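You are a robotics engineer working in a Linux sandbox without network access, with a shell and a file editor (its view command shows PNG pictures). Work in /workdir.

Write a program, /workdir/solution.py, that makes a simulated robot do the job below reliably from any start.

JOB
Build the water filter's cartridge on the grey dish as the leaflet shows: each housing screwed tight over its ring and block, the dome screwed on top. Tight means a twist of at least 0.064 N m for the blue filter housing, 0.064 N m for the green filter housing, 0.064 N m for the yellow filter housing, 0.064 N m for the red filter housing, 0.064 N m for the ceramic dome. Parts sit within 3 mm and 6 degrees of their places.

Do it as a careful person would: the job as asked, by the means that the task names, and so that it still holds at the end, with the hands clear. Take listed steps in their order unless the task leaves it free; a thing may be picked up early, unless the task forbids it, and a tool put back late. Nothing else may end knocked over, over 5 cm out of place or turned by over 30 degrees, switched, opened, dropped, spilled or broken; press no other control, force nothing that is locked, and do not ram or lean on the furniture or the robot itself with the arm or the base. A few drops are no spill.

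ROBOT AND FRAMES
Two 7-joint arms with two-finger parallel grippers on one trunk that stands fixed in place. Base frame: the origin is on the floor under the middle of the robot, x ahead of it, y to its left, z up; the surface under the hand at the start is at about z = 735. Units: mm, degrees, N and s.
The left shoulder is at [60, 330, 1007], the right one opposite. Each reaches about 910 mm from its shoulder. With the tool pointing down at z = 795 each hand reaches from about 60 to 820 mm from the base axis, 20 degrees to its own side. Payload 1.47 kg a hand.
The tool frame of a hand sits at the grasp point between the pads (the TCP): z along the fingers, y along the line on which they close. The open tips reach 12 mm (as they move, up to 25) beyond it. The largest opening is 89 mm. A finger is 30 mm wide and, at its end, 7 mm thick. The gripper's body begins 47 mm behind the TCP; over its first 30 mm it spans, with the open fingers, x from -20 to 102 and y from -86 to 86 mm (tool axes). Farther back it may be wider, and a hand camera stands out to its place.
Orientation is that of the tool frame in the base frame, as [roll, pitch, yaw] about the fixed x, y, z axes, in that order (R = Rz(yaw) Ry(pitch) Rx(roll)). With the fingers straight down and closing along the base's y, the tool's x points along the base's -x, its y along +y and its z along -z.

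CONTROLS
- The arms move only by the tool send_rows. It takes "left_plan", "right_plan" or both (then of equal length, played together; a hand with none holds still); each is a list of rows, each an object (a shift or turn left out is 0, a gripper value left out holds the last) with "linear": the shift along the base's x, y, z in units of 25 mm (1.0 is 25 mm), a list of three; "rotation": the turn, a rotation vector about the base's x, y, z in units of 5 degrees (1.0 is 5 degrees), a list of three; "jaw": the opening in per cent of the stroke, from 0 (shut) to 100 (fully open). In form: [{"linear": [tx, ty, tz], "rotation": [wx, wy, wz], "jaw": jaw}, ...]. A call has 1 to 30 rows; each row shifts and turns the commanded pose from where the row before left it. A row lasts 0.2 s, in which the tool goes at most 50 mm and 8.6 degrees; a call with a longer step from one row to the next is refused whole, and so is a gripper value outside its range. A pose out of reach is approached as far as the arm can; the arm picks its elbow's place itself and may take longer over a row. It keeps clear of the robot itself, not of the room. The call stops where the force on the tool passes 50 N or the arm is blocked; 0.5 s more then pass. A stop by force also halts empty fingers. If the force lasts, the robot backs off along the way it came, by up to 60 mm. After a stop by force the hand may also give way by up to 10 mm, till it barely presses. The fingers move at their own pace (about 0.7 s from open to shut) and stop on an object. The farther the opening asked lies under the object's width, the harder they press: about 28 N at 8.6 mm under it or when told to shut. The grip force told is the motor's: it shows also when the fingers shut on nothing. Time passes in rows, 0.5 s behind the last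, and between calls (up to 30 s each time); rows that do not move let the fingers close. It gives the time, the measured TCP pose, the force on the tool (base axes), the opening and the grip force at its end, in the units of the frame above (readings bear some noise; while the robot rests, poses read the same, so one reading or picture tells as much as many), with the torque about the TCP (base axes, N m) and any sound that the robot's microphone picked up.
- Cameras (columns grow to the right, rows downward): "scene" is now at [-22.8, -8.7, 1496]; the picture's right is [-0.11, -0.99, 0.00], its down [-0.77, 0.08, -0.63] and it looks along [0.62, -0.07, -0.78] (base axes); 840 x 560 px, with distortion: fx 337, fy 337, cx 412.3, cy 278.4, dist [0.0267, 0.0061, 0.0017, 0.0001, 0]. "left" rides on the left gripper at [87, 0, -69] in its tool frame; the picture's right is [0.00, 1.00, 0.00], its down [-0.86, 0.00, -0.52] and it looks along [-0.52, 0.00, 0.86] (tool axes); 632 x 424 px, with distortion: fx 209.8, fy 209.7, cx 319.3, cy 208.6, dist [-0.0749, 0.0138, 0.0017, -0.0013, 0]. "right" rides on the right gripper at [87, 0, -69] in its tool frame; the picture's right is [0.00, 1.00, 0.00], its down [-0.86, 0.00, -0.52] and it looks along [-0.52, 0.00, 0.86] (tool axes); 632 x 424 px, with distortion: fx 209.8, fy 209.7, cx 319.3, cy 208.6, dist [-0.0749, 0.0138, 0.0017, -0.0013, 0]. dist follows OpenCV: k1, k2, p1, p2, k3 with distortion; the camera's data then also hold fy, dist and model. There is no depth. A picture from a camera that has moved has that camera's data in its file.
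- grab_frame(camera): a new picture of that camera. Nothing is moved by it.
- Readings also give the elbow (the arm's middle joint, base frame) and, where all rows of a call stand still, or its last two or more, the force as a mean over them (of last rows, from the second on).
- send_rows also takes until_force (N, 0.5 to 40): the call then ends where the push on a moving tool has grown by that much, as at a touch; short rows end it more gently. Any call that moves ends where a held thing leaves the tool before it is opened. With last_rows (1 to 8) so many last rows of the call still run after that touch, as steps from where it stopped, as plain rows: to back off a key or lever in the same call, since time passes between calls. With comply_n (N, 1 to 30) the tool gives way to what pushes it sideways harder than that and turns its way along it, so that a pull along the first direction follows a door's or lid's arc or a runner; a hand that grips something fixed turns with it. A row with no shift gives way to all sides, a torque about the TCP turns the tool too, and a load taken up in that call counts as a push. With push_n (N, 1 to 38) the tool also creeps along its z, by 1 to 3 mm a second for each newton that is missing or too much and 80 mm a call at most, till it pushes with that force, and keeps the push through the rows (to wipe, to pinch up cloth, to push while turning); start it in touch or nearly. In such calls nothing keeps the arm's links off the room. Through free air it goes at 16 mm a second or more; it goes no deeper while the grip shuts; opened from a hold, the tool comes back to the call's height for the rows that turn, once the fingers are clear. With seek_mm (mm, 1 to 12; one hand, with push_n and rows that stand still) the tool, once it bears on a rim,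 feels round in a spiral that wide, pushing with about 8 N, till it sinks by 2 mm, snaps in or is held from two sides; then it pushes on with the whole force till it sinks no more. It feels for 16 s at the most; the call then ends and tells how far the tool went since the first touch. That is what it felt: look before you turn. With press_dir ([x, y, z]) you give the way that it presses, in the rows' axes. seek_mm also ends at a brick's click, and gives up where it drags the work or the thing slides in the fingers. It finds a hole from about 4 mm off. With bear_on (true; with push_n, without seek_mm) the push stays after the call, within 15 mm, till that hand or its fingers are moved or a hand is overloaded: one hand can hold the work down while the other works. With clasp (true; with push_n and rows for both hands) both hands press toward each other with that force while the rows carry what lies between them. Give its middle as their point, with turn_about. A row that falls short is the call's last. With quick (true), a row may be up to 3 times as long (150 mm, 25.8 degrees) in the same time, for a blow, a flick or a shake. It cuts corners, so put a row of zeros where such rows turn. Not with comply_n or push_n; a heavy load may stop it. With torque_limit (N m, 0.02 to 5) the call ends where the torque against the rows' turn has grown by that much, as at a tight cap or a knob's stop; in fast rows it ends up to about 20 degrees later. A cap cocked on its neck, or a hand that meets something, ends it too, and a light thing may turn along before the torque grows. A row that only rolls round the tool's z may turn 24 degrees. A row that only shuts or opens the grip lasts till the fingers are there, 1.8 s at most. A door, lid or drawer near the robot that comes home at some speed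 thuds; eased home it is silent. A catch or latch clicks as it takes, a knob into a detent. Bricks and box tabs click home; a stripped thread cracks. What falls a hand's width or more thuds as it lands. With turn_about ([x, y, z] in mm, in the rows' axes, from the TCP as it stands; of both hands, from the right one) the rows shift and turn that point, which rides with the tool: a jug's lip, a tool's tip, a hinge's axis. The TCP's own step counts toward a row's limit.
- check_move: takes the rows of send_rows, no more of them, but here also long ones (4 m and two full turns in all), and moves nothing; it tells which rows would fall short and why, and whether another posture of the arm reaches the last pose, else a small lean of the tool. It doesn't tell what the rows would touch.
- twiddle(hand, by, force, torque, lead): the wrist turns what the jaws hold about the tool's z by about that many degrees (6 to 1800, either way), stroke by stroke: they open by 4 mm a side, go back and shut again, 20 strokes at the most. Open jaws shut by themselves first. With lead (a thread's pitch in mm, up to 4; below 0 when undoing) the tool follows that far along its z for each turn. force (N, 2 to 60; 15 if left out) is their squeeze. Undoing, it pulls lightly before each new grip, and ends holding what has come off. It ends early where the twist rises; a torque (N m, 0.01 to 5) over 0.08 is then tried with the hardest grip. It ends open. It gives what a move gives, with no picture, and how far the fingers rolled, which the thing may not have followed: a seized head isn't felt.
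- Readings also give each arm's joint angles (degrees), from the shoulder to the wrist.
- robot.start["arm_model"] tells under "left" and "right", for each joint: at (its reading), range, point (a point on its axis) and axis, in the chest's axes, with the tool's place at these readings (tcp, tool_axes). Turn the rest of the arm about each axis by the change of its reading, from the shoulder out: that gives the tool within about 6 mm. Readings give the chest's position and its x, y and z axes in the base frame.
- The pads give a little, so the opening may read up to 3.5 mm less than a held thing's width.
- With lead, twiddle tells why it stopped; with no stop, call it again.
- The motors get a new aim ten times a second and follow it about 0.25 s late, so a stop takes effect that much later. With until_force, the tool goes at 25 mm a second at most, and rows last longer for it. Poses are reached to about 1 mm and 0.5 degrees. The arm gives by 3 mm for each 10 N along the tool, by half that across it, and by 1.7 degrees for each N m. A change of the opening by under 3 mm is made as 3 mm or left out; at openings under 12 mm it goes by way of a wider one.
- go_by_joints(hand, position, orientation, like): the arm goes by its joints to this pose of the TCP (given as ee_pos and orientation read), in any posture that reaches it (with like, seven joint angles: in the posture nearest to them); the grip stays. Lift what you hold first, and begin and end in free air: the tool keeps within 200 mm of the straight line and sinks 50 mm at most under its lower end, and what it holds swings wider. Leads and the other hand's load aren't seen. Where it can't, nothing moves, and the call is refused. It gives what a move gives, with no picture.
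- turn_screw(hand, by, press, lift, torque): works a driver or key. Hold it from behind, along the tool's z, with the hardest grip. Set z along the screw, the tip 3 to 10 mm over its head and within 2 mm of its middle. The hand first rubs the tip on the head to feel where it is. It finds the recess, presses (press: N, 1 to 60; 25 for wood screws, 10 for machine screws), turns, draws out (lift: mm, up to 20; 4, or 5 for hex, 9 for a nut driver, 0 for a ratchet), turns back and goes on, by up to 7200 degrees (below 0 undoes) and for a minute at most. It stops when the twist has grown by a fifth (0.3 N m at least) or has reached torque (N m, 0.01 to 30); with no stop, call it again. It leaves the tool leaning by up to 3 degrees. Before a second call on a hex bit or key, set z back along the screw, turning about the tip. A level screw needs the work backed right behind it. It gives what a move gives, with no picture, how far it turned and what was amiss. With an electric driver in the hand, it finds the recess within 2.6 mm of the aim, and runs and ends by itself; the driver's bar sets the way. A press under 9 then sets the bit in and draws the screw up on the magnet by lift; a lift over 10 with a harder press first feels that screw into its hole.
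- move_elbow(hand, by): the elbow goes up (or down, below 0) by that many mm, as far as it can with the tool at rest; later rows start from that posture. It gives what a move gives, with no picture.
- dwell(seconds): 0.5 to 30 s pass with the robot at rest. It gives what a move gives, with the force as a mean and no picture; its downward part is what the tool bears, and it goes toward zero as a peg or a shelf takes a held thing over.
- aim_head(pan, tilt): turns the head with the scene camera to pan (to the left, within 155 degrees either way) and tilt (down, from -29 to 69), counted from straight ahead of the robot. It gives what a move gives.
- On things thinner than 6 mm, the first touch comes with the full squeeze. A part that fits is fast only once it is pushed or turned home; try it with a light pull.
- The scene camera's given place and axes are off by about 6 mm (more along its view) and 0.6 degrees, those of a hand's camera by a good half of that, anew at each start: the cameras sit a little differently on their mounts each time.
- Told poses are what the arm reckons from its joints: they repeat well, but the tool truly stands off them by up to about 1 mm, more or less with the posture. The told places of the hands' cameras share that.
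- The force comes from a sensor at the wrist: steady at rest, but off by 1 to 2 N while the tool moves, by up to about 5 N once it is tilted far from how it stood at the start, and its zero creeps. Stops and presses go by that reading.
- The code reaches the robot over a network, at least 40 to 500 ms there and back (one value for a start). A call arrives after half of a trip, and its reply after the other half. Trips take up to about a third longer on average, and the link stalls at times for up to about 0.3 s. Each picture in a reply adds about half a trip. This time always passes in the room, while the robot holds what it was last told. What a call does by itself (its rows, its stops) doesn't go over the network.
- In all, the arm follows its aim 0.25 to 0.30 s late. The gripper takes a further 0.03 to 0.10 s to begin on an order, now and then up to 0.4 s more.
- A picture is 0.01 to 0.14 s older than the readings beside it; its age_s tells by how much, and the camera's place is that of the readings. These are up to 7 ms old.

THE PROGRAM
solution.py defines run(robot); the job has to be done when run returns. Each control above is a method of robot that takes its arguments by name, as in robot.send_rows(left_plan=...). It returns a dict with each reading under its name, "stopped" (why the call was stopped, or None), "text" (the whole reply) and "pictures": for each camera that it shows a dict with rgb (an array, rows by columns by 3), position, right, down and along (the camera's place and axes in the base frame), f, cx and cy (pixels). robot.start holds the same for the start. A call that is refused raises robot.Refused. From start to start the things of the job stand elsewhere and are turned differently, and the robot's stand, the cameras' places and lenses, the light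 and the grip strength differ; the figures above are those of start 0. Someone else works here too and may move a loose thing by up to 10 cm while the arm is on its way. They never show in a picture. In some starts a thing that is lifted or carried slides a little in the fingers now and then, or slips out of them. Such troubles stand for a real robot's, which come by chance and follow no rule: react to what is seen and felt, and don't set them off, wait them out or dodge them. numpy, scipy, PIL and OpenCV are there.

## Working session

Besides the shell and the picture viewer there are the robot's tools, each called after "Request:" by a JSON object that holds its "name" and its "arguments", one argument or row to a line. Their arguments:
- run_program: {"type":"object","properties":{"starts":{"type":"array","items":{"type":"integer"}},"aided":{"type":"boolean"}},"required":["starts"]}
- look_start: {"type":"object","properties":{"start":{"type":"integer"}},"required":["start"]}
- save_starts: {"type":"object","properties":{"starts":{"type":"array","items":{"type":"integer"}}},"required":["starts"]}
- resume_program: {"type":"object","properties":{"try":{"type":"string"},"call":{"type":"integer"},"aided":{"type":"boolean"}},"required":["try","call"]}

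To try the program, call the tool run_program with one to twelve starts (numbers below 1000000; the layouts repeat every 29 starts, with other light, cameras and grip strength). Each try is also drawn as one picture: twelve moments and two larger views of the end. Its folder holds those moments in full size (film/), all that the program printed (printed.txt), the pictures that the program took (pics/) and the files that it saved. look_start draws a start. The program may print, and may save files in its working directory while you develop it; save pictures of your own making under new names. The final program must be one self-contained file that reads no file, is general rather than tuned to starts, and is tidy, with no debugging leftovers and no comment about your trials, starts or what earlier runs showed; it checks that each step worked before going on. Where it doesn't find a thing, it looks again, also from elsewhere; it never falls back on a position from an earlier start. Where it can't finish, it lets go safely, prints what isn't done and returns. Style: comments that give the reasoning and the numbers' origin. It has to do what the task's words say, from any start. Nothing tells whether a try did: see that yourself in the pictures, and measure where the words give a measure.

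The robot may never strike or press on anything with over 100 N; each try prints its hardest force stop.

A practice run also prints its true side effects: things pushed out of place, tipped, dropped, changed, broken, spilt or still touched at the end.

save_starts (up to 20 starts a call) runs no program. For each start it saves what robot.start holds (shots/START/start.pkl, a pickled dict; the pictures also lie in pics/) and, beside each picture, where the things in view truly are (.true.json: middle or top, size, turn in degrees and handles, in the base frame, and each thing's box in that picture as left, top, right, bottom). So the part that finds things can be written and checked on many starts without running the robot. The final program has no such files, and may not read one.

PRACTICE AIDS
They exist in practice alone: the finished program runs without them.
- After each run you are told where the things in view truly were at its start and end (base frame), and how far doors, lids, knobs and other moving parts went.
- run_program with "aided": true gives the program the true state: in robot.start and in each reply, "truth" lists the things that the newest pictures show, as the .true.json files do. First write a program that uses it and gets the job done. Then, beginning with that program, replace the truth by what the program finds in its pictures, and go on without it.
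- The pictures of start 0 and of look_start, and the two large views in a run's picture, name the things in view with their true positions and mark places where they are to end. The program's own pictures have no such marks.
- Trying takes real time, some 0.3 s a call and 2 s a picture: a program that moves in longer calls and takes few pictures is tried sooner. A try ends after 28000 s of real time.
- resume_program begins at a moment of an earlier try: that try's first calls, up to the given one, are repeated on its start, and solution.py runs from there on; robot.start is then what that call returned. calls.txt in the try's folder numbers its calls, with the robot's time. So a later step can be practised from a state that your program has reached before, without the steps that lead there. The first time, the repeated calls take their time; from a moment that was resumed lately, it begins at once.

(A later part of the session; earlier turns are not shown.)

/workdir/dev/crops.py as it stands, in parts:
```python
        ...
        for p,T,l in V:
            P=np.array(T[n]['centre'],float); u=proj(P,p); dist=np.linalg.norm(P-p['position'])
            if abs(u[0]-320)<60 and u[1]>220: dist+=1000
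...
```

View /workdir/pics/m1.png

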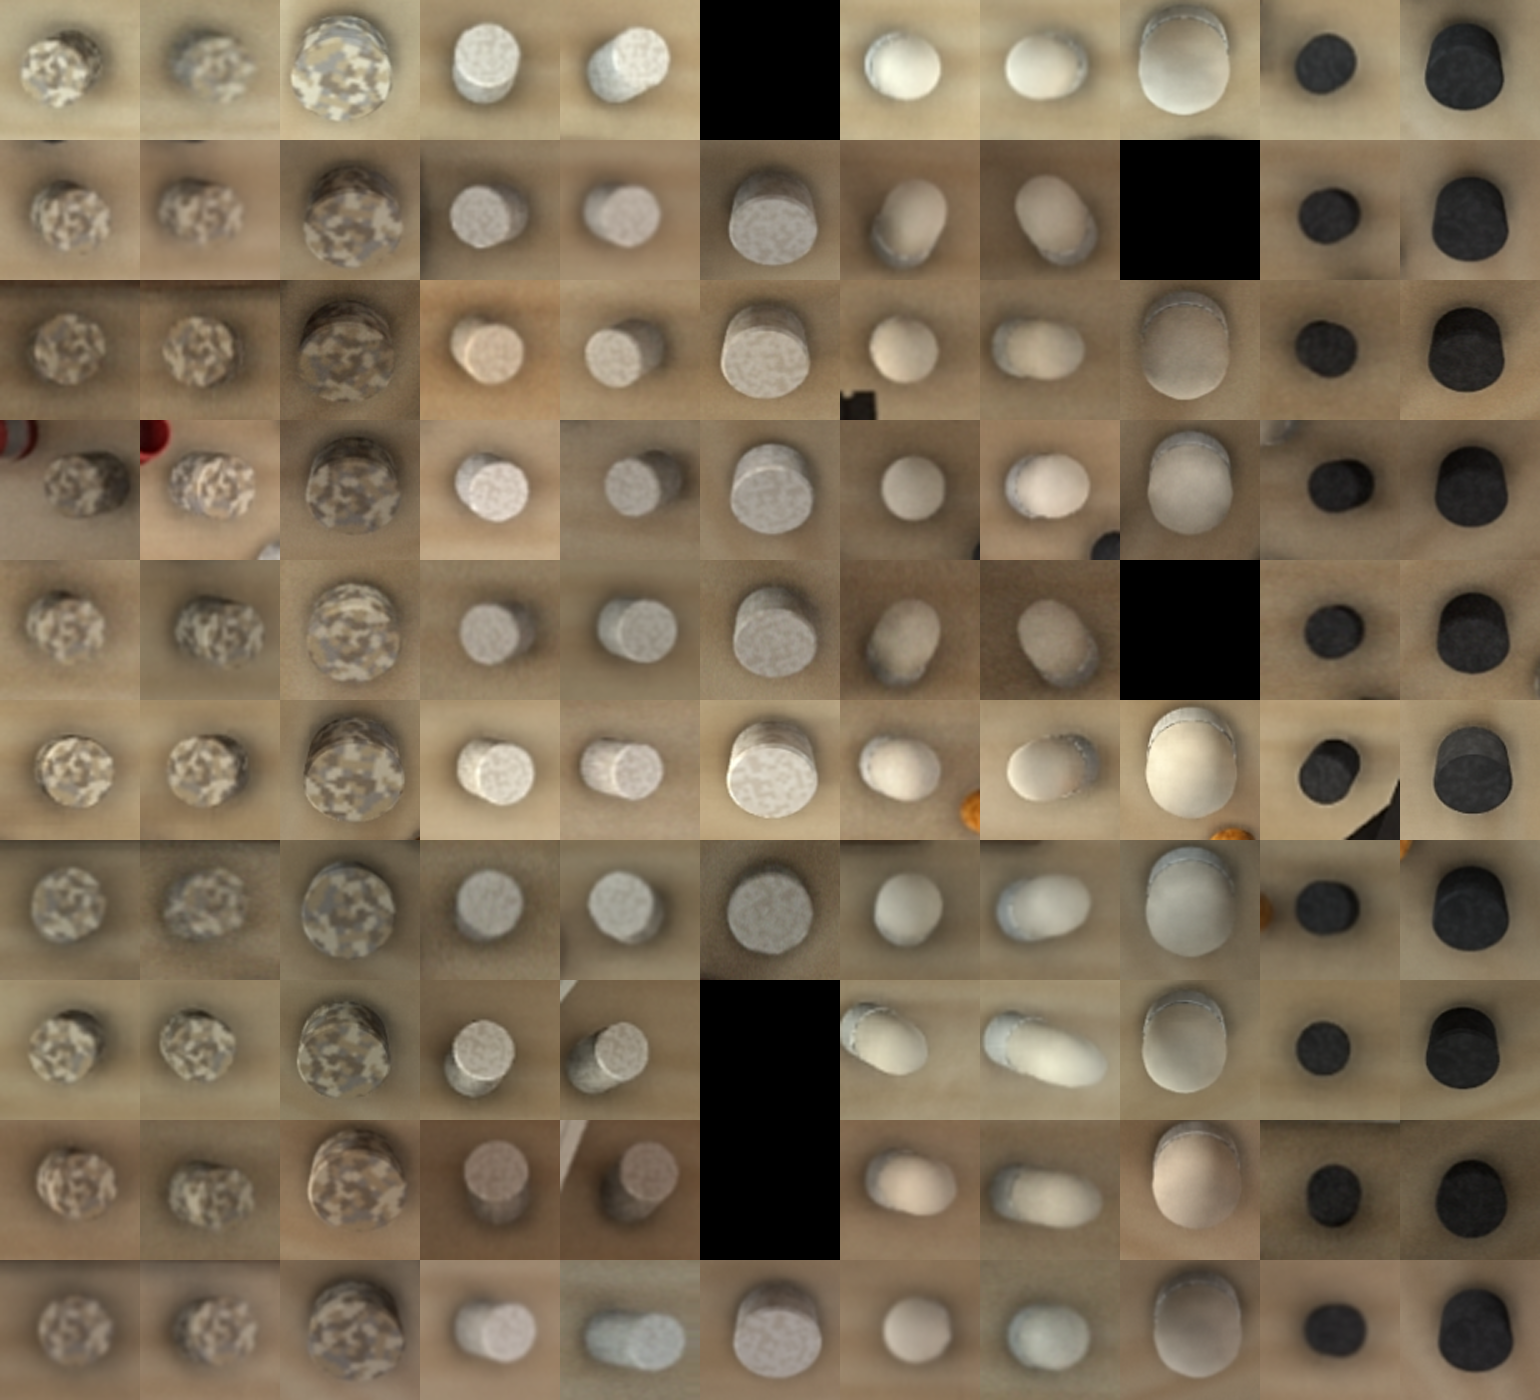

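```bash
cd /workdir && mkdir -p src && cat > src/a_parts.py <<'E'
"""Build the water filter's cartridge on the grey dish.

Every part is a body of revolution of known size, so one model (its circles and its walls) serves
to find it on the table, to measure it in the fingers and to keep the hand clear of it. A part is
looked at from close by before it is gripped; over the stack, part and neck are measured in one and
the same picture, so that what is left of the camera's error cancels. Heights are then felt, and
tightness is read from the wrist's torque. Units: mm, degrees, N, N m.
"""
from dataclasses import dataclass, field

import cv2
import numpy as np
from scipy.spatial.transform import Rotation

TABLE = 735.0                                     # height of the work surface, from the brief
WORK_AREA = np.array([[230., -690.], [960., 690.]])   # the table top between its side tables
UP = np.array([0., 0., 1.])

# Heights measured on the parts in calibrated close-up pictures.
RING_HEIGHT, RING_WALL = 5.0, 3.5
BLOCK_HEIGHT = 25.0
NECK_HEIGHT = 12.0       # every neck stands this far over the floor that bears ring and block
DISH_FLOOR = 16.0
HOUSING_FLOOR = 26.0
RAIL_HEIGHT = 14.0       # the drainer's rails, on which the rings lie
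THREAD_PITCH = 3.0       # a housing rests one turn, that is one pitch, over its seat


class Trouble(Exception):
    """A step did not work; the message says what was seen or felt."""


def unit(vector):
    return vector / np.maximum(np.linalg.norm(vector, axis=-1, keepdims=True), 1e-9)


def turn(vector):
    """Matrix of a rotation vector given in degrees."""
    return cv2.Rodrigues(np.radians(np.asarray(vector, float)))[0]


def spokes(angles):
    """Level unit vectors at these angles (radians)."""
    return np.stack([np.cos(angles), np.sin(angles), 0 * angles], -1)


def around(count):
    return spokes(np.arange(count) * 2 * np.pi / count)


# ------------------------------------------------------------------------------------ the parts

@dataclass(eq=False)
class Part:
    """A body of revolution. Profiles are (radius, height over the foot)."""
    name: str
    kind: str
    colour: tuple      # log red/green, log blue/green and log green, less those of the table's wood
    hull: list         # circles whose envelope is its outline
    paint: list        # circles that show its colour from above
    circles: list      # creases and colour borders
    walls: list        # smooth stretches of the profile, seen as edges where they turn away
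    tubes: list        # its matter, as (inner radius, outer radius, bottom, top)
    speckle: float = 0.0
    foot: np.ndarray = None
    axis: np.ndarray = field(default_factory=UP.copy)

    @property
    def radius(self):
        return max(r for r, _ in self.hull)

    @property
    def height(self):
        return max(z for _, z in self.hull)


def make_dish():
    top = DISH_FLOOR + NECK_HEIGHT
    return Part('filter dish', 'dish', (-.15, .24, -.14),
                hull=[(71.5, 0), (71.5, 19), (26.5, top)], paint=[(42, 16), (55, 16)],
                circles=[(26.1, top), (23.5, top), (26.5, DISH_FLOOR), (71.5, 18.6), (66, 20.5)],
                walls=[],
                tubes=[(0, 71.5, 0, DISH_FLOOR), (66, 71.5, 0, 19), (23.5, 26.5, 0, top)])


def make_ring(name, radius, colour):
    inner = radius - RING_WALL
    return Part(name, 'ring', colour,
                hull=[(radius, 0), (radius, RING_HEIGHT)], paint=[(radius - RING_WALL / 2, 3)],
                circles=[(r, z) for r in (radius, inner) for z in (0.5, RING_HEIGHT - 0.5)],
                walls=[], tubes=[(inner, radius, 0, RING_HEIGHT - 0.5)])


def make_block(name, radius, colour, speckle=0.0):
    top = BLOCK_HEIGHT
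    return Part(name, 'block', colour,
                hull=[(radius, 0), (radius, top)], paint=[(.25 * radius, top), (.55 * radius, top)],
                circles=[(radius - .3, .3), (radius - .3, top - .3)],
                walls=[[(radius, 2), (radius, top - 2)]],
                tubes=[(0, radius - .3, 0, top - .3)], speckle=speckle)


def make_housing(name, radius, colour):
    top, neck, bore = HOUSING_FLOOR + NECK_HEIGHT, radius - 6, radius - 9
    return Part(name, 'housing', colour,
                hull=[(radius, 0), (radius, HOUSING_FLOOR), (neck, top)],
                paint=[(radius - 3, HOUSING_FLOOR), (neck - 1.5, top), (bore - 5, top)],
                circles=[(neck - .4, top), (bore, top), (radius, HOUSING_FLOOR), (radius, 21.5),
                         (radius, 7), (radius, 0)],
                walls=[[(radius, 1), (radius, 25)]],
                tubes=[(0, radius, 0, HOUSING_FLOOR), (bore, neck - .4, 0, top)])


def make_dome():
    cap = [(20 * np.cos(a), 24 + 18 * np.sin(a)) for a in np.radians(np.arange(0, 91, 10))]
    return Part('ceramic dome', 'dome', (-.05, .10, .17),
                hull=[(21, 0), (21, 12.5)] + cap[1::2], paint=[(4, 32), (10, 30)],
                circles=[(21, 0), (21, 12.5)],
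                walls=[[(21, 1), (21, 12)], [(20, 14)] + cap],
                tubes=[(0, 21, 0, 12.5), (0, 19.5, 0, 27)])


def leaflet_steps():
    """The parts in the leaflet's order: ring, block and housing for each stage, then the dome."""
    stages = [('blue', 30.0, (-.48, .68, -.70), 'mineral stone', (-.03, .07, -.06), 1.0),
              ('green', 27.5, (-.63, -.24, -.40), 'coral sand', (-.08, .15, .26), 0.0),
              ('yellow', 25.0, (.05, -.70, -.15), 'carbon', (-.10, .21, -1.06), 0.0),
              ('red', 22.5, (.70, .08, -1.0), 'resin', (.30, -.50, -.18), 0.0)]
    steps = []
    for hue, radius, colour, medium, tint, speckle in stages:
        steps += [make_ring(f'{hue} sealing ring', radius + .5, colour),
                  make_block(f'{medium} block', radius - 7.5, tint, speckle),
                  make_housing(f'{hue} filter housing', radius, colour)]
    return steps + [make_dome()]
E
cat > src/b_view.py <<'E'


# ------------------------------------------------------------------------------------- pictures

def finger_tip(width):
    """How far the tips reach beyond the TCP: they ride on 55 mm links, 12 mm out when open."""
    return np.sqrt(55 ** 2 - (width / 2 - 9) ** 2) - 30.0


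def corners(xs, ys, zs):
    return np.array([(x, y, z) for x in xs for y in ys for z in zs], float)


def sample(image, pixels):
    """Bilinear samples at pixels (n, m, 2); zero outside the image."""
    return cv2.remap(image, pixels.astype(np.float32), None, cv2.INTER_LINEAR)


class View:
    """A picture of a hand's camera, with the hand itself masked out."""

    def __init__(self, shot, mount, tcp, tool, width):
        self.shot, self.mount = shot, mount
        self.rgb = cv2.GaussianBlur(shot['rgb'].astype(np.float32), (0, 0), 0.7)
        self.free = np.zeros(self.rgb.shape[:2], np.float32)
        self.free[3:-3, 3:-3] = 1
        gap, tip = width / 2, finger_tip(width)
        for side in ([1, 1, 1], [1, -1, 1]):
            pad = corners((-15, 15), (gap + 2, gap + 14), (tip - 38, tip))
            links = np.vstack([corners((-18, 18), (gap, gap + 26), (tip - 40,)),
                               corners((-20, 20), (0, 70), (-55,))])
            for solid in (pad, links):
                self.hide(tcp + (solid * side) @ tool.T)
        self.hide(tcp + corners((-20, 40), (-50, 50), (-58, -80)) @ tool.T)

    def hide(self, points):
        outline = cv2.convexHull(np.clip(self.project(points), -3000, 3000).astype(np.int32))
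        cv2.fillConvexPoly(self.free, outline, 0)
        cv2.polylines(self.free, [outline], True, 0, 6)

    def frame(self, mount=None):
        """Axes and place of the camera, set right by the mount's shift (mm) and turn (degrees)."""
        mount = self.mount if mount is None else mount
        axes = np.array([self.shot[key] for key in ('right', 'down', 'along')])
        return turn(mount[3:]) @ axes, self.shot['position'] + mount[:3] @ axes

    def project(self, points, mount=None):
        axes, origin = self.frame(mount)
        local = (points - origin) @ axes.T
        depth = np.maximum(local[..., 2], 1.0)
        x, y = local[..., 0] / depth, local[..., 1] / depth
        k1, k2, p1, p2, k3 = self.shot.get('dist', np.zeros(5))
        r2 = np.minimum(x * x + y * y, 5.0)       # the lens model holds only inside the picture
        gain = 1 + r2 * (k1 + r2 * (k2 + r2 * k3)) + 2 * np.clip(p1 * y + p2 * x, -.1, .1)
        focal = np.array([self.shot['f'], self.shot.get('fy', self.shot['f'])])
        return (focal * np.stack([x * gain + p2 * r2, y * gain + p1 * r2], -1)
                + [self.shot['cx'], self.shot['cy']])


def edge_field(image, floor):
    """Cosine and sine of twice the edge's normal angle, fading where the slope is under floor."""
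    across, down = (cv2.Sobel(image, -1, *order, scale=1 / 8) for order in ((1, 0), (0, 1)))
    xx, yy, xy = (cv2.GaussianBlur((a * b).sum(2), (0, 0), 0.7)
                  for a, b in ((across, across), (down, down), (across, down)))
    return np.dstack([xx - yy, 2 * xy]) / (xx + yy + floor ** 2)[..., None]


def doubled(normals):
    return np.stack([normals[..., 0] ** 2 - normals[..., 1] ** 2,
                     2 * normals[..., 0] * normals[..., 1]], -1)


def grid(area, step):
    return np.stack(np.meshgrid(*(np.arange(*span, step) for span in area.T)), -1).astype(np.float32)


class TableMap:
    """A view laid flat on the table, in colours counted from those of the wood around."""
    STEP = 1.5         # about the size of a pixel in the survey pictures

    def __init__(self, view, area):
        self.corner = area[0] - 100
        self.camera = (view.frame()[1] - TABLE * UP).astype(np.float32)
        places = grid(area + [[-100], [100]], self.STEP)
        pixels = view.project(np.dstack([places, np.full(places.shape[:2], TABLE)]))
        self.free = (sample(view.free, pixels) > .99).astype(np.float32)
        log = np.log(sample(view.rgb, pixels) + 6)
        colour = np.dstack([log[..., 0] - log[..., 1], log[..., 2] - log[..., 1], log[..., 1]])
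        on_table = (self.free > 0) & ((places > WORK_AREA[0]) & (places < WORK_AREA[1])).all(2)
        if on_table.any():
            colour -= np.median(colour[on_table], 0)
        # Shadows and sheen vary slowly: take them out with a wide mean over wood-like cells.
        wood = (on_table & (np.abs(colour) < (.07, .10, .6)).all(2)).astype(np.float32)
        wide = cv2.blur(cv2.blur(np.dstack([colour * wood[..., None], wood]), (61, 61)), (61, 61))
        self.colour = colour - wide[..., :3] / (wide[..., 3:] + .01)
        self.edges = edge_field(self.colour * np.float32([2, 2, 1]), .03) * self.free[..., None]
        light = self.colour[..., 2]
        ripple = cv2.GaussianBlur(light, (0, 0), 0.8) - cv2.GaussianBlur(light, (0, 0), 1.8)
        self.ripple = cv2.GaussianBlur(np.abs(ripple - cv2.GaussianBlur(ripple, (0, 0), 2)), (0, 0), 1.5)

    def cells(self, places, height):
        """Where points that stand this high over the table show in the map."""
        spread = self.camera[2] / (self.camera[2] - height)
        return (self.camera[:2] + (places - self.camera[:2]) * spread - self.corner) / self.STEP
E
cat > dev/data.py <<'E'
import pickle,glob,sys,numpy as np,cv2,time
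exec(''.join(open(f).read() for f in sorted(glob.glob('/workdir/src/[a-y]_*.py'))))
np.set_printoptions(precision=2,suppress=True,floatmode='fixed',sign=' ',linewidth=200)
def load(f,mount=None):
    p,T,l=pickle.load(open(f,'rb'))[:3]
    h=min(('left','right'),key=lambda h:np.linalg.norm(p['position']-l[h+'_ee_pos']))
    v=View(p,np.zeros(6) if mount is None else mount[h],np.array(l[h+'_ee_pos']),Rotation.from_euler('xyz',l[h+'_orientation'],degrees=True).as_matrix(),l[h+'_gripper_width'])
    v.T=T; v.h=h; v.l=l; v.f=f; return v
def tfoot(v,n): t=v.T[n]; return np.array([*t['centre'][:2],t['foot_top_z'][0]],float)
RUNS=sorted(glob.glob('/workdir/runs/015_*'))
PARTS=[make_dish()]+leaflet_steps(); BY={p.name:p for p in PARTS}
E
cat > dev/s1.py <<'E'
exec(open('dev/data.py').read())
out={}
for d in RUNS:
    for f in glob.glob(d+'/survey*')+glob.glob(d+'/look*'):
        v=load(f); m=TableMap(v,WORK_AREA)
        for p in PARTS:
            c=tfoot(v,p.name)
            if np.linalg.norm(c[:2]-m.camera[:2])>m.camera[2]*1.1: continue
            u=np.array([m.cells(c[:2]+r*around(16)[:,:2],z+c[2]-TABLE) for r,z in p.paint])
            if sample(m.free,u).min()<1: continue
            out.setdefault((p.name,'look' in f),[]).append(np.r_[np.median(sample(m.colour,u),(0,1)),sample(m.ripple,u).mean()*100])
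for k in sorted(out):
    v=np.percentile(out[k],[2,20,50,80,98],axis=0).T
    print(f'{k[0][:14]:14s}','L' if k[1] else 'S',f'{len(out[k]):3d}',*v[:4 if k[0][:3] in('cer','cor','min') else 3])
ims=[]
for f in (RUNS[0]+'/cal_left0.pkl',RUNS[8]+'/survey_right90.pkl'):
    v=load(f); a=v.rgb.copy(); a[v.free==0]+=(80,0,0); ims.append(a[180:].clip(0,255))
cv2.imwrite('pics/m1.png',np.hstack(ims)[...,::-1])
E
time python3 dev/s1.py
```

```text
blue filter ho S  25 [-0.54 -0.47 -0.43 -0.39 -0.11] [ 0.24  0.61  0.66  0.68  0.73] [-1.02 -0.85 -0.74 -0.68 -0.23]
blue filter ho L   2 [-0.34 -0.34 -0.34 -0.34 -0.34] [ 0.52  0.53  0.55  0.57  0.58] [-0.71 -0.65 -0.55 -0.44 -0.38]
blue sealing r S  26 [-0.33 -0.27 -0.20 -0.08  0.00] [ 0.13  0.33  0.45  0.54  0.57] [-0.83 -0.76 -0.67 -0.61 -0.56]
blue sealing r L  11 [-0.55 -0.47 -0.41 -0.19  0.07] [ 0.02  0.45  0.61  0.66  0.69] [-0.77 -0.70 -0.57 -0.52 -0.45]
carbon block   S  27 [-0.13 -0.13 -0.12 -0.11 -0.07] [ 0.18  0.20  0.22  0.23  0.23] [-1.04 -1.00 -0.97 -0.93 -0.91]
carbon block   L  21 [-0.13 -0.12 -0.11 -0.11 -0.08] [ 0.17  0.20  0.22  0.23  0.23] [-1.11 -1.07 -1.04 -1.00 -0.98]
ceramic dome   S  23 [-0.09 -0.09 -0.07 -0.05 -0.04] [ 0.06  0.07  0.10  0.11  0.13] [ 0.10  0.21  0.27  0.36  0.46] [ 0.14  0.20  0.27  0.41  0.88]
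ceramic dome   L  14 [-0.10 -0.08 -0.07 -0.06 -0.05] [ 0.07  0.09  0.09  0.11  0.13] [ 0.08  0.14  0.25  0.29  0.39] [ 0.21  0.30  0.33  0.46  0.67]
coral sand blo S  19 [-0.10 -0.10 -0.09 -0.09 -0.06] [ 0.11  0.14  0.15  0.16  0.17] [ 0.22  0.28  0.31  0.34  0.38] [ 0.41  0.61  0.67  0.78  1.35]
coral sand blo L  17 [-0.10 -0.10 -0.09 -0.09 -0.08] [ 0.13  0.14  0.15  0.16  0.17] [ 0.23  0.26  0.28  0.32  0.36] [ 0.91  0.98  1.08  1.39  2.92]
filter dish    S  14 [-0.16 -0.16 -0.15 -0.15 -0.14] [ 0.21  0.22  0.23  0.24  0.25] [-0.08 -0.03 -0.01  0.04  0.10]
green filter h S  18 [-0.74 -0.63 -0.56 -0.45 -0.15] [-0.29 -0.24 -0.19 -0.17 -0.05] [-0.69 -0.64 -0.49 -0.41 -0.14]
green filter h L   5 [-0.73 -0.72 -0.72 -0.68 -0.63] [-0.32 -0.31 -0.29 -0.25 -0.23] [-0.75 -0.73 -0.59 -0.51 -0.46]
green sealing  S  33 [-0.52 -0.47 -0.37 -0.15  0.03] [-0.24 -0.21 -0.18 -0.13 -0.04] [-0.76 -0.59 -0.45 -0.35 -0.29]
green sealing  L  16 [-0.70 -0.65 -0.44 -0.33  0.04] [-0.31 -0.26 -0.22 -0.16 -0.05] [-0.67 -0.58 -0.48 -0.27 -0.18]
mineral stone  S  30 [-0.04 -0.03 -0.03 -0.02 -0.02] [ 0.03  0.04  0.05  0.06  0.06] [-0.03 -0.01  0.02  0.04  0.07] [ 1.21  1.83  2.11  2.31  2.59]
mineral stone  L  22 [-0.04 -0.03 -0.03 -0.02 -0.01] [ 0.03  0.04  0.05  0.06  0.08] [-0.11 -0.08 -0.04 -0.01  0.03] [ 2.67  2.92  3.06  3.25  3.78]
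red filter hou S  24 [ 0.52  0.74  0.78  0.84  0.93] [ 0.07  0.09  0.12  0.13  0.15] [-1.41 -1.29 -1.14 -1.03 -0.77]
red filter hou L   8 [ 0.38  0.73  0.81  0.86  0.88] [ 0.07  0.13  0.15  0.16  0.16] [-1.47 -1.43 -1.36 -1.33 -0.50]
red sealing ri S  29 [ 0.20  0.46  0.58  0.65  0.74] [-0.02  0.00  0.05  0.08  0.13] [-1.03 -0.94 -0.87 -0.82 -0.68]
red sealing ri L  13 [ 0.41  0.53  0.78  0.88  0.95] [-0.03  0.02  0.13  0.15  0.16] [-1.26 -1.03 -0.94 -0.86 -0.82]
resin block    S  13 [ 0.12  0.25  0.29  0.30  0.32] [-0.59 -0.53 -0.45 -0.35 -0.14] [-0.18 -0.15 -0.10 -0.09 -0.05]
resin block    L  10 [ 0.26  0.28  0.31  0.32  0.32] [-0.63 -0.58 -0.50 -0.42 -0.41] [-0.22 -0.18 -0.15 -0.09 -0.04]
yellow filter  S  15 [ 0.04  0.05  0.07  0.08  0.09] [-0.91 -0.88 -0.73 -0.66 -0.54] [-0.46 -0.35 -0.25 -0.23 -0.11]
yellow filter  L   2 [ 0.07  0.08  0.08  0.09  0.09] [-0.88 -0.86 -0.82 -0.79 -0.77] [-0.67 -0.63 -0.56 -0.49 -0.45]
yellow sealing S  22 [ 0.04  0.05  0.07  0.07  0.10] [-0.69 -0.64 -0.57 -0.45 -0.14] [-0.71 -0.56 -0.33 -0.16 -0.03]
yellow sealing L  10 [ 0.03  0.04  0.07  0.08  0.11] [-0.91 -0.84 -0.68 -0.47 -0.04] [-0.67 -0.56 -0.49  0.08  0.09][ WARN:0@12.397] global loadsave.cpp:1063 imwrite_ Unsupported depth image for selected encoder is fallbacked to CV_8U.

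real	0m12.513s
user	0m12.773s
sys	0m0.420s
```

View /workdir/pics/m1.png

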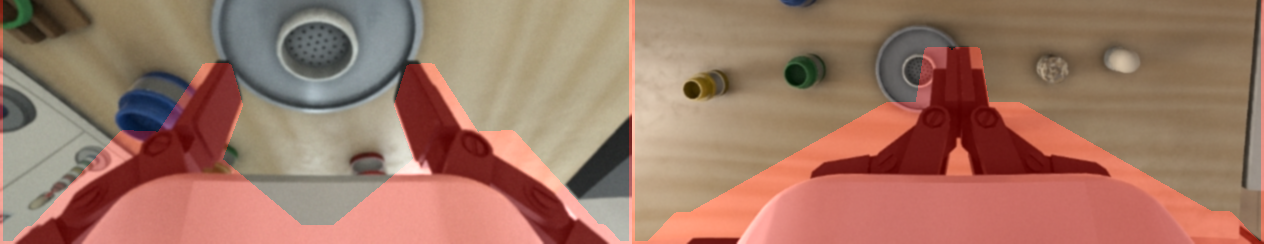

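```bash
cd /workdir && python3 - <<'E'
import re
f='src/b_view.py'; s=open(f).read()
s=s.replace("(gap + 2, gap + 14)","(gap + 1, gap + 11)").replace("corners((-20, 40), (-50, 50), (-58, -80))","corners((-20, 40), (-45, 45), (-50, -80))").replace("(gap, gap + 26)","(gap, gap + 18)")
s+='''
    def likeness(self, part):
        """From 0 to 1 for each cell: how well it matches the part's colour and speckle."""
        wanted = np.float32(part.colour)
        strength = np.hypot(*wanted[:2])
        hue = wanted[:2] / strength
        off = (cv2.blur(self.colour, (5, 5)) if part.speckle else self.colour) - wanted
        # Blur and glare wash a colour out far more than they change its hue.
        misfit = ((off[..., :2] @ hue / (.02 + .3 * strength)) ** 2
                  + (off[..., :2] @ [hue[1], -hue[0]] / (.025 + .15 * strength)) ** 2
                  + (off[..., 2] / (.12 + .5 * strength)) ** 2)
        if part.speckle:
            misfit += (np.log(self.ripple / part.speckle + 1e-3) / .7) ** 2
        return np.exp(-misfit / 2).astype(np.float32) * self.free

    def evidence(self, part, places, lift):
        """Score (outline times colour) of the part standing at each place, and the weight it has."""
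        ways = around(28)[:, :2].astype(np.float32)
        outline = seen = paint = painted = 0
        middles = [self.cells(places, z + lift) for _, z in part.hull]
        sizes = [r / self.STEP * self.camera[2] / (self.camera[2] - z - lift) for r, z in part.hull]
        likeness = self.likeness(part)
        for way in ways:
            outermost = np.argmax([m @ way + r for m, r in zip(middles, sizes)], 0)
            rim = np.choose(outermost[..., None], [m + r * way for m, r in zip(middles, sizes)])
            outline = outline + sample(self.edges, rim) @ doubled(way)
            seen = seen + sample(self.free, rim)
            for r, z in part.paint:
                spot = self.cells(places + r * way, z + lift)
                paint, painted = paint + sample(likeness, spot), painted + sample(self.free, spot)
        score = np.maximum(outline, 0) / (seen + 1) * np.sqrt(paint / (painted + 1))
        steepness = 1 / (1 + ((places - self.camera[:2]) ** 2).sum(2) / self.camera[2] ** 2)
        return score, np.clip(2 * seen / len(ways) - 1, 0, 1) * steepness ** 3


def find_parts(views, parts, area, step):
    """The parts that the views show upright within the area, as {part: (score, foot)}."""
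    maps = [TableMap(view, area) for view in views]
    places = grid(area, step)
    peaks = []
    for part in parts:
        for lift in (0, RAIL_HEIGHT) if part.kind == 'ring' else (0,):
            total, weights = 0, .03
            for table in maps:
                score, weight = table.evidence(part, places, lift)
                # Views may disagree by a few mm, so each also counts in the cells next to it.
                total = total + weight * (.2 * score + .8 * cv2.dilate(score, np.ones((3, 3))))
                weights = weights + weight
            total = total / weights
            for _ in range(3):
                best = np.unravel_index(total.argmax(), total.shape)
                peaks.append((float(total[best]), part, np.r_[places[best], TABLE + lift]))
                total[np.linalg.norm(places - places[best], axis=2) < 2 * part.radius] = 0
    found = {}
    for score, part, foot in sorted(peaks, key=lambda peak: -peak[0]):
        taken = any(np.linalg.norm((foot - other_foot)[:2]) < .7 * (part.radius + other.radius)
                    for other, (_, other_foot) in found.items())
        if score > .12 and part not in found and not taken:
            found[part] = (score, foot)
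    find_parts.peaks = peaks  #DEV
    return found
'''
open(f,'w').write(s)
f='src/a_parts.py'; s=open(f).read()
s=s.replace("(-.15, .24, -.14)","(-.15, .23, -.03)").replace("(-.05, .10, .17)","(-.07, .10, .26)").replace("(0, 19.5, 0, 27)])","(0, 19.5, 0, 27)], speckle=.003)")
s=s.replace("(-.48, .68, -.70), 'mineral stone', (-.03, .07, -.06), 1.0","(-.40, .63, -.70), 'mineral stone', (-.03, .05, -.01), .024").replace("(-.63, -.24, -.40), 'coral sand', (-.08, .15, .26), 0.0","(-.56, -.22, -.48), 'coral sand', (-.09, .15, .30), .008").replace("(.05, -.70, -.15), 'carbon', (-.10, .21, -1.06)","(.07, -.72, -.25), 'carbon', (-.115, .22, -1.0)").replace("(.70, .08, -1.0), 'resin', (.30, -.50, -.18)","(.74, .11, -1.1), 'resin', (.30, -.49, -.13)")
open(f,'w').write(s)
E
cat > dev/s2.py <<'E'
exec(open('dev/data.py').read())
for d in RUNS:
    t=time.time(); V=[load(f) for f in sorted(glob.glob(d+'/survey*'))]
    F=find_parts(V,PARTS,WORK_AREA,3); o=''
    for p in PARTS:
        c=tfoot(V[-1],p.name)
        if p not in F: o+=' ---------'; continue
        e=np.linalg.norm(F[p][1]-c)
        alt=max([s for s,q,f in find_parts.peaks if q is p and np.linalg.norm((f-c)[:2])>25])
        o+=f' {F[p][0]*100:2.0f}/{alt*100:02.0f}'+(f'!{e:<3.0f}' if e>8 else '    ')
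    print(d[-3:],o,f'{time.time()-t:.0f}s')
E
python3 dev/s2.py
```

```text
rt0  74/20     82/65     38/12     76/45     77/61     76/26     67/42     76/70     87/20     66/46     79/56     59/11     63/42     51/35     23s
101  43/43!80  78/69     40/14     67/43     74/56     66/22     57/42     75/46     83/13     49/48     74/65     17/09!12  57/42     51/38     22s
112  82/20     80/68     38/16     68/40     77/52     68/36     54/38     74/66     84/15     61/44     75/66     75/10     65/36     62/39     20s
t13  74/21     78/74!14  41/13     67/41     72/65!15  60/43     62/37     73/47!15  78/18     42/47     73/66!15  30/11!13  63/33     52/33     21s
t14  76/11     73/58     36/11     61/41     69/54     70/29     56/39     73/49     77/26     43/45     71/69     26/10     56/42     54/40     21s
t17  50/11     78/71     45/12     71/41     75/66     65/28     60/43     72/48     64/22     49/46     75/62     77/10     61/44     53/42     21s
t19  73/21     81/65     46/15     67/40     76/46     73/32     50/35     76/66     83/23     58/45     75/60     80/08     66/34     54/42     21s
t23  45/45!80  80/34!14  39/14     36/50     73/67!15  65/19!11  64/34     71/56!16  84/18     50/41     72/65!14  63/15!16  60/43     30/30!16  21s
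rt4  77/18     81/65     47/12     67/46     71/60     57/22     54/36     76/48     75/19     47/47!9   72/56     64/09     48/44     40/43     22s
rt8  48/21     78/71     40/17     72/44     74/61     67/36     53/38     78/69     85/23     65/50     75/54     80/12     44/44     58/52     26s
```

```bash
cd /workdir && python3 - <<'E'
f='src/b_view.py'; s=open(f).read()
s=s.replace("""        steepness = 1 /""","""        if part.kind == 'ring':      # a housing has the same colour, but is not hollow
            score *= 1 - sample(cv2.blur(likeness, (15, 15)), middles[0])
        steepness = 1 /""")
open(f,'w').write(s)
E
cat > src/c_fit.py <<'E'


# ------------------------------------------------------------------- measuring by a part's edges

def visible_edges(part, eye):
    """Points and tangents of the edges seen from eye, all in the part's own frame."""
    points, tangents = [], []
    for r, z in part.circles:
        ways = around(72)
        points.append(r * ways + z * UP)
        tangents.append(np.cross(UP, ways))
    for wall in map(np.array, part.walls):
        z = np.arange(wall[0, 1], wall[-1, 1], 1.0)
        r = np.interp(z, wall[:, 1], wall[:, 0])
        slope = np.gradient(r)
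        cosine = (r + slope * (eye[2] - z)) / (np.hypot(*eye[:2]) + 1e-6)   # the ray grazes the wall
        r, z, slope, cosine = (values[np.abs(cosine) < 1, None] for values in (r, z, slope, cosine))
        for side in (1, -1):
            ways = spokes(np.arctan2(eye[1], eye[0]) + side * np.arccos(cosine[:, 0]))
            points.append(r * ways + z * UP)
            tangents.append(unit(np.cross(ways - slope * UP, eye - points[-1])))
    points, tangents = np.vstack(points), np.vstack(tangents)
    rays = points[:, None] + unit(eye - points)[:, None] * np.arange(1, 90, 1.0)[:, None]
    r, z = np.hypot(rays[..., 0], rays[..., 1]), rays[..., 2]
    shown = np.ones(len(points), bool)
    for inner, outer, bottom, top in part.tubes:
        shown &= ~((r > inner + .2) & (r < outer - .2) & (z > bottom) & (z < top - .2)).any(1)
    return points[shown], tangents[shown]


class Fit:
    """A part's pose fitted to the edges in one or more views.

    The state is the foot's place, a turn about the part's own x and y, and the camera's mount.
    `leeway` gives the prior spread of each; a spread of zero keeps that value fixed."""

    def __init__(self, views, part, foot, leeway, frame=np.eye(3), search=6):
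        self.part, self.start_frame = part, frame
        self.state = prior = np.r_[foot, 0, 0, views[0].mount]
        leeway = np.r_[leeway, np.zeros(11 - len(leeway))]
        steps = np.diag(leeway)[leeway > 0]
        for stage, reach in enumerate((4, 3, 3, 2, 2, 2)):
            matches = [self.match(view, reach, 0 if stage else search) for view in views]
            strength = np.concatenate([match[-1] for match in matches])
            for again in range(3):
                errors = self.errors(matches, self.state)
                slopes = np.array([self.errors(matches, self.state + step / 100) - errors
                                   for step in steps]) * 100
                # Neighbouring points share their errors, so ten of them count as one of 0.5 px.
                weights = .4 * strength / (1 + (errors / (reach / 4 if stage or again else 30)) ** 2)
                drift = (self.state - prior)[leeway > 0] / leeway[leeway > 0]
                self.state = self.state - np.linalg.solve(
                    slopes * weights @ slopes.T + np.eye(len(steps)),
                    slopes * weights @ errors + drift) @ steps
        self.foot, self.mount = self.state[:3], self.state[5:]
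        self.axis = self.frame(self.state)[:, 2]
        self.support = (strength * np.exp(-errors ** 2)).sum() / ((strength > 0).sum() + 20)

    def frame(self, state):
        return self.start_frame @ turn([*state[3:5], 0])

    def pixels(self, view, points, state):
        return view.project(state[:3] + points @ self.frame(state).T, state[5:])

    def errors(self, matches, state):
        return np.concatenate([((self.pixels(view, points, state) - edges) * normals).sum(1)
                               for view, points, edges, normals, _ in matches])

    def match(self, view, reach, search):
        """For each model point, the best edge within reach (px) along its normal."""
        eye = (view.frame(self.state[5:])[1] - self.state[:3]) @ self.frame(self.state)
        points, tangents = visible_edges(self.part, eye)
        pixels = self.pixels(view, points, self.state)
        along = unit(self.pixels(view, points + .1 * tangents, self.state) - pixels)
        normals = along[:, ::-1] * [1, -1]
        if search:       # first slide the whole model, so that no point takes its neighbour's edge
            shifts = grid(np.array([[-search] * 2, [search + 1] * 2]), 1).reshape(-1, 1, 2)
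            edges = edge_field(view.rgb, 3.0) * view.free[..., None]
            pixels = pixels + shifts[(sample(edges, pixels + shifts) * doubled(normals)).sum((1, 2)).argmax()]
        offsets = np.arange(-reach - .75, reach + .76, .25)
        lines = pixels[:, None] + normals[:, None] * offsets[:, None]
        profile = np.mean([sample(view.rgb, lines + k * along[:, None]) for k in range(-2, 3)], 0)
        slope, offsets = np.linalg.norm(profile[:, 4:] - profile[:, :-4], axis=2), offsets[3:-3]
        before, here, after = slope[:, :-2], slope[:, 1:-1], slope[:, 2:]
        merit = ((here >= before) & (here > after)) * here * np.exp(-(offsets / reach) ** 2)
        best = np.arange(len(points)), merit.argmax(1)
        bend = np.minimum(before[best] - 2 * here[best] + after[best], -1e-6)
        offset = offsets[best[1]] + np.clip((before[best] - after[best]) / bend, -1, 1) / 8
        strength = (merit[best] ** 2 + .01) / (merit[best] ** 2 + 4)     # 2 grey levels are grain
        strength *= sample(view.free, pixels[None])[0] > .99
        return view, points, pixels + normals * offset[:, None], normals, strength


def near(place, reach):
    """The square of the table within reach of a place."""
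    return place[:2] + np.array([[-reach], [reach]], float)
E
cat > dev/s3.py <<'E'
exec(open('dev/data.py').read())
dish=PARTS[0]; M={}
for d in RUNS:
    M[d]={}
    for h in ('left','right'):
        t=time.time(); V=[load(f) for f in sorted(glob.glob(d+f'/cal_{h}*'))]
        c=tfoot(V[-1],dish.name)
        F=[find_parts([v],[dish],near(c,120),2)[dish] for v in V]
        V=[v for v,f in zip(V,F) if np.linalg.norm(f[1]-F[-1][1])<30]
        f=Fit(V,dish,F[-1][1],[20,20,0,0,0,4,4,4,.7,.7,.7],search=25); M[d][h]=f.mount
        print(d[-3:],h[0],len(V),np.array([x[0] for x in F]).min().round(2),f.mount,(f.foot-c)[:2],f'{f.support:.2f}',np.array([Fit([load(v.f,M[d])],dish,f.foot,[9,9,9]).foot-f.foot for v in V]).std(0),f'{time.time()-t:.1f}')
pickle.dump(M,open('dev/mounts.pkl','wb'))
E
python3 dev/s3.py
```

```text
rt0 l 4 0.69 [ 2.30  4.07 -1.53 -0.06  0.49 -0.61] [-0.03 -0.36] 0.65 [ 0.06  0.09  0.15] 0.8
rt0 r 4 0.8 [ 0.08  2.37  2.22 -0.26 -1.11  1.49] [ 0.49 -0.61] 0.62 [ 0.22  0.57  0.27] 0.7
101 l 4 0.53 [ 5.27 -0.93 -4.65 -0.22  0.90  0.47] [ 0.03  1.82] 0.49 [ 1.03  1.58  0.97] 0.7
101 r 4 0.71 [-1.02 -3.88 -1.55 -0.05 -0.21 -0.02] [ 0.38 -1.04] 0.69 [ 0.10  0.09  0.07] 0.7
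112 l 4 0.71 [ 2.22  2.54 -2.92 -0.06  0.11 -0.04] [-0.51  0.62] 0.69 [ 0.17  0.11  0.28] 0.7
112 r 4 0.79 [ 1.25 -0.54 -0.92 -0.02 -0.25 -0.02] [ 0.27 -0.01] 0.73 [ 0.11  0.10  0.25] 0.7
t13 l 4 0.83 [-1.48  1.04 -0.39  0.08 -0.17 -0.11] [ 0.34 -0.04] 0.76 [ 0.07  0.06  0.09] 0.7
t13 r 4 0.42 [ 0.62  3.56 -1.56  0.10  0.30 -0.70] [-0.67 -1.06] 0.47 [ 0.63  0.65  0.87] 0.8
t14 l 4 0.77 [ 1.64  0.30  0.73  0.31  0.49  0.23] [-0.55 -1.14] 0.48 [ 1.12  1.78  0.29] 0.7
t14 r 4 0.59 [ 1.30 -1.79 -2.15  0.90  0.56 -0.06] [ 1.75 -1.15] 0.43 [ 1.81  0.36  1.20] 0.7
t17 l 4 0.63 [-1.29  1.53 -4.49 -0.09 -0.38 -0.23] [-0.61 -0.37] 0.69 [ 0.13  0.13  0.41] 0.7
t17 r 4 0.75 [-1.52  0.62  2.74 -0.17 -0.11 -0.01] [-0.47  0.00] 0.67 [ 0.04  0.07  0.05] 0.8
t19 l 4 0.74 [-1.63  0.72 -2.17  0.14 -0.29 -0.25] [ 0.72  0.35] 0.66 [ 0.15  0.17  0.21] 0.7
t19 r 4 0.77 [-0.35  0.05 -0.03  0.20 -0.04  0.14] [ 0.02  0.68] 0.67 [ 0.05  0.08  0.15] 0.7Traceback (most recent call last):
  File "/workdir/dev/s3.py", line 8, in <module>
    F=[find_parts([v],[dish],near(c,120),2)[dish] for v in V]
       ~~~~~~~~~~~~~~~~~~~~~~~~~~~~~~~~~~~~^^^^^^
KeyError: Part(name='filter dish', kind='dish', colour=(-0.15, 0.23, -0.03), hull=[(71.5, 0), (71.5, 19), (26.5, 28.0)], paint=[(42, 16), (55, 16)], circles=[(26.1, 28.0), (23.5, 28.0), (26.5, 16.0), (71.5, 18.6), (66, 20.5)], walls=[], tubes=[(0, 71.5, 0, 16.0), (66, 71.5, 0, 19), (23.5, 26.5, 0, 28.0)], speckle=0.0, foot=None, axis=array([ 0.00,  0.00,  1.00]))
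```

```bash
cd /workdir && python3 - <<'E'
f='src/c_fit.py'; s=open(f).read()
a=s.index("        if search:  "); b=s.index("        offsets = np.arange(-reach")
s=s[:a]+"""        if search:       # first move the whole model, so that no point takes its neighbour's edge
            pixels = best_overlay(view, pixels, normals, search)
"""+s[b:]
s=s.replace('''class Fit:''','''def best_overlay(view, pixels, normals, search):
    """The model's pixels, shifted by up to search px and scaled a little, where most lie on edges."""
    edges = edge_field(view.rgb, 3.0) * view.free[..., None]
    shifts = grid(np.array([[-search] * 2, [search + 1] * 2]), 1).reshape(-1, 1, 2)
    tried = []
    for growth in np.arange(-.06, .061, .01):
        moved = (pixels + growth * (pixels - pixels.mean(0))).astype(np.float32) + shifts
        scores = sample(edges, moved).reshape(len(shifts), -1) @ doubled(normals).ravel()
        tried.append((scores.max() * (1 - abs(growth)), moved[scores.argmax()]))
    return max(tried, key=lambda entry: entry[0])[1]


class Fit:''')
open(f,'w').write(s)
E
cat >> dev/data.py <<'E'
def overlay(v,f,half=None,size=400,text=''):
    eye=(v.frame(f.state[5:])[1]-f.state[:3])@f.frame(f.state); P,_=visible_edges(f.part,eye); u=f.pixels(v,P,f.state)
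    c=(u.max(0)+u.min(0))/2; half=half or (u.max(0)-u.min(0)).max()/2+10; S=size/2/half
    A=np.array([[S,0,size/2-S*c[0]],[0,S,size/2-S*c[1]]]); im=cv2.warpAffine(v.shot['rgb'],A,(size,size),flags=cv2.INTER_CUBIC)
    fr=sample(v.free,u[None])[0]>.99
    for q,k in zip(u@A[:,:2].T+A[:,2],fr): cv2.circle(im,tuple(np.round(q).astype(int)),1,(255,255,0) if k else (255,0,255),-1)
    im=np.ascontiguousarray(im[::-1,::-1]); cv2.putText(im,text,(3,size-5),0,.45,(255,255,255),1); return im
def sheet(ims,C=4):
    ims=list(ims); ims+=[ims[0]*0]*(-len(ims)%C)
    cv2.imwrite('/workdir/pics/m1.png',np.vstack([np.hstack(ims[i:i+C]) for i in range(0,len(ims),C)])[...,::-1])
E
cat > dev/s3.py <<'E'
exec(open('dev/data.py').read())
dish=PARTS[0]; M={}; ims=[]
for d in RUNS:
    M[d]={}
    for h in ('left','right'):
        t=time.time(); V=[load(f) for f in sorted(glob.glob(d+f'/cal_{h}*'))]
        c=tfoot(V[-1],dish.name)
        V=[v for v in V if np.linalg.norm(tfoot(v,dish.name)-c)<1.5]
        F=find_parts(V[-1:],[dish],near(c,120),2)[dish]
        f=Fit(V,dish,F[1],[20,20,0,0,0,4,4,4,.7,.7,.7],search=25); M[d][h]=f.mount
        print(d[-3:],h[0],len(V),f.mount,(f.foot-c)[:2],f'{f.support:.2f}',np.array([Fit([load(v.f,M[d])],dish,f.foot,[9,9,9]).foot-f.foot for v in V]).std(0),f'{time.time()-t:.1f}')
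        if d[-3:]=='t14': ims+=[overlay(v,f,size=450) for v in V]
pickle.dump(M,open('dev/mounts.pkl','wb')); sheet(ims)
E
python3 dev/s3.py
```

```text
rt0 l 4 [ 2.30  4.07 -1.52 -0.06  0.49 -0.60] [-0.03 -0.36] 0.66 [ 0.06  0.09  0.14] 1.6
rt0 r 4 [ 0.07  2.39  2.25 -0.27 -1.10  1.48] [ 0.47 -0.59] 0.62 [ 0.22  0.57  0.27] 1.5
101 l 4 [ 3.22 -3.98 -5.95  0.30  0.04 -0.18] [-0.44 -0.47] 0.65 [ 0.21  0.12  0.10] 1.5
101 r 4 [-1.04 -3.87 -1.55 -0.05 -0.21 -0.02] [ 0.39 -1.05] 0.69 [ 0.09  0.09  0.06] 1.4
112 l 4 [ 2.26  2.55 -2.92 -0.06  0.12 -0.05] [-0.51  0.62] 0.69 [ 0.17  0.12  0.27] 1.4
112 r 4 [ 1.26 -0.55 -0.92 -0.02 -0.25 -0.02] [ 0.27 -0.01] 0.73 [ 0.11  0.10  0.26] 1.4
t13 l 4 [-1.49  1.02 -0.38  0.09 -0.17 -0.10] [ 0.34 -0.04] 0.76 [ 0.07  0.05  0.09] 1.4
t13 r 4 [  0.44   1.04 -11.23  -0.10   0.21  -0.04] [ 0.77 -0.87] 0.70 [ 0.04  0.06  0.10] 1.4
t14 l 4 [-0.53 -0.14 -0.20  0.05 -0.10 -0.47] [ 0.11 -0.11] 0.48 [ 0.74  0.40  2.19] 1.4
t14 r 4 [-2.19 -2.99 -8.41  0.34 -0.22 -0.46] [ 0.98 -0.38] 0.68 [ 0.11  0.11  0.27] 1.4
t17 l 4 [-1.28  1.53 -4.48 -0.09 -0.38 -0.23] [-0.62 -0.36] 0.69 [ 0.12  0.13  0.40] 1.4
t17 r 4 [-1.54  0.62  2.75 -0.17 -0.11  0.00] [-0.47  0.00] 0.67 [ 0.04  0.07  0.06] 1.4
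t19 l 4 [-1.61  0.71 -2.17  0.15 -0.28 -0.25] [ 0.72  0.35] 0.66 [ 0.15  0.17  0.21] 1.4
t19 r 4 [-0.35  0.02 -0.02  0.21 -0.04  0.14] [ 0.02  0.68] 0.67 [ 0.05  0.08  0.15] 1.4
t23 l 4 [ 1.21  1.09 -1.42  0.19  0.20 -0.17] [-0.43  0.47] 0.70 [ 0.72  1.49  0.27] 1.6
t23 r 4 [  1.70  -0.70 -10.75   0.09  -0.62   0.30] [ 0.49 -0.46] 0.71 [ 0.06  0.01  0.25] 1.4
rt4 l 4 [-0.82 -4.35 -3.28  0.25  0.32  0.28] [ 0.96  0.48] 0.62 [ 0.32  0.28  0.33] 1.5
rt4 r 4 [-2.81  4.19 -0.98 -0.11  0.23  0.17] [ 0.91 -0.20] 0.67 [ 0.18  0.09  0.19] 1.4
rt8 l 4 [-1.94 -4.74 -0.50  0.33  0.03  0.03] [ 0.37  0.31] 0.65 [ 0.06  0.11  0.25] 1.4
rt8 r 4 [-3.01 -0.24 -3.44  0.05  0.16 -0.27] [-0.04  0.04] 0.64 [ 0.15  0.16  0.26] 1.4
```

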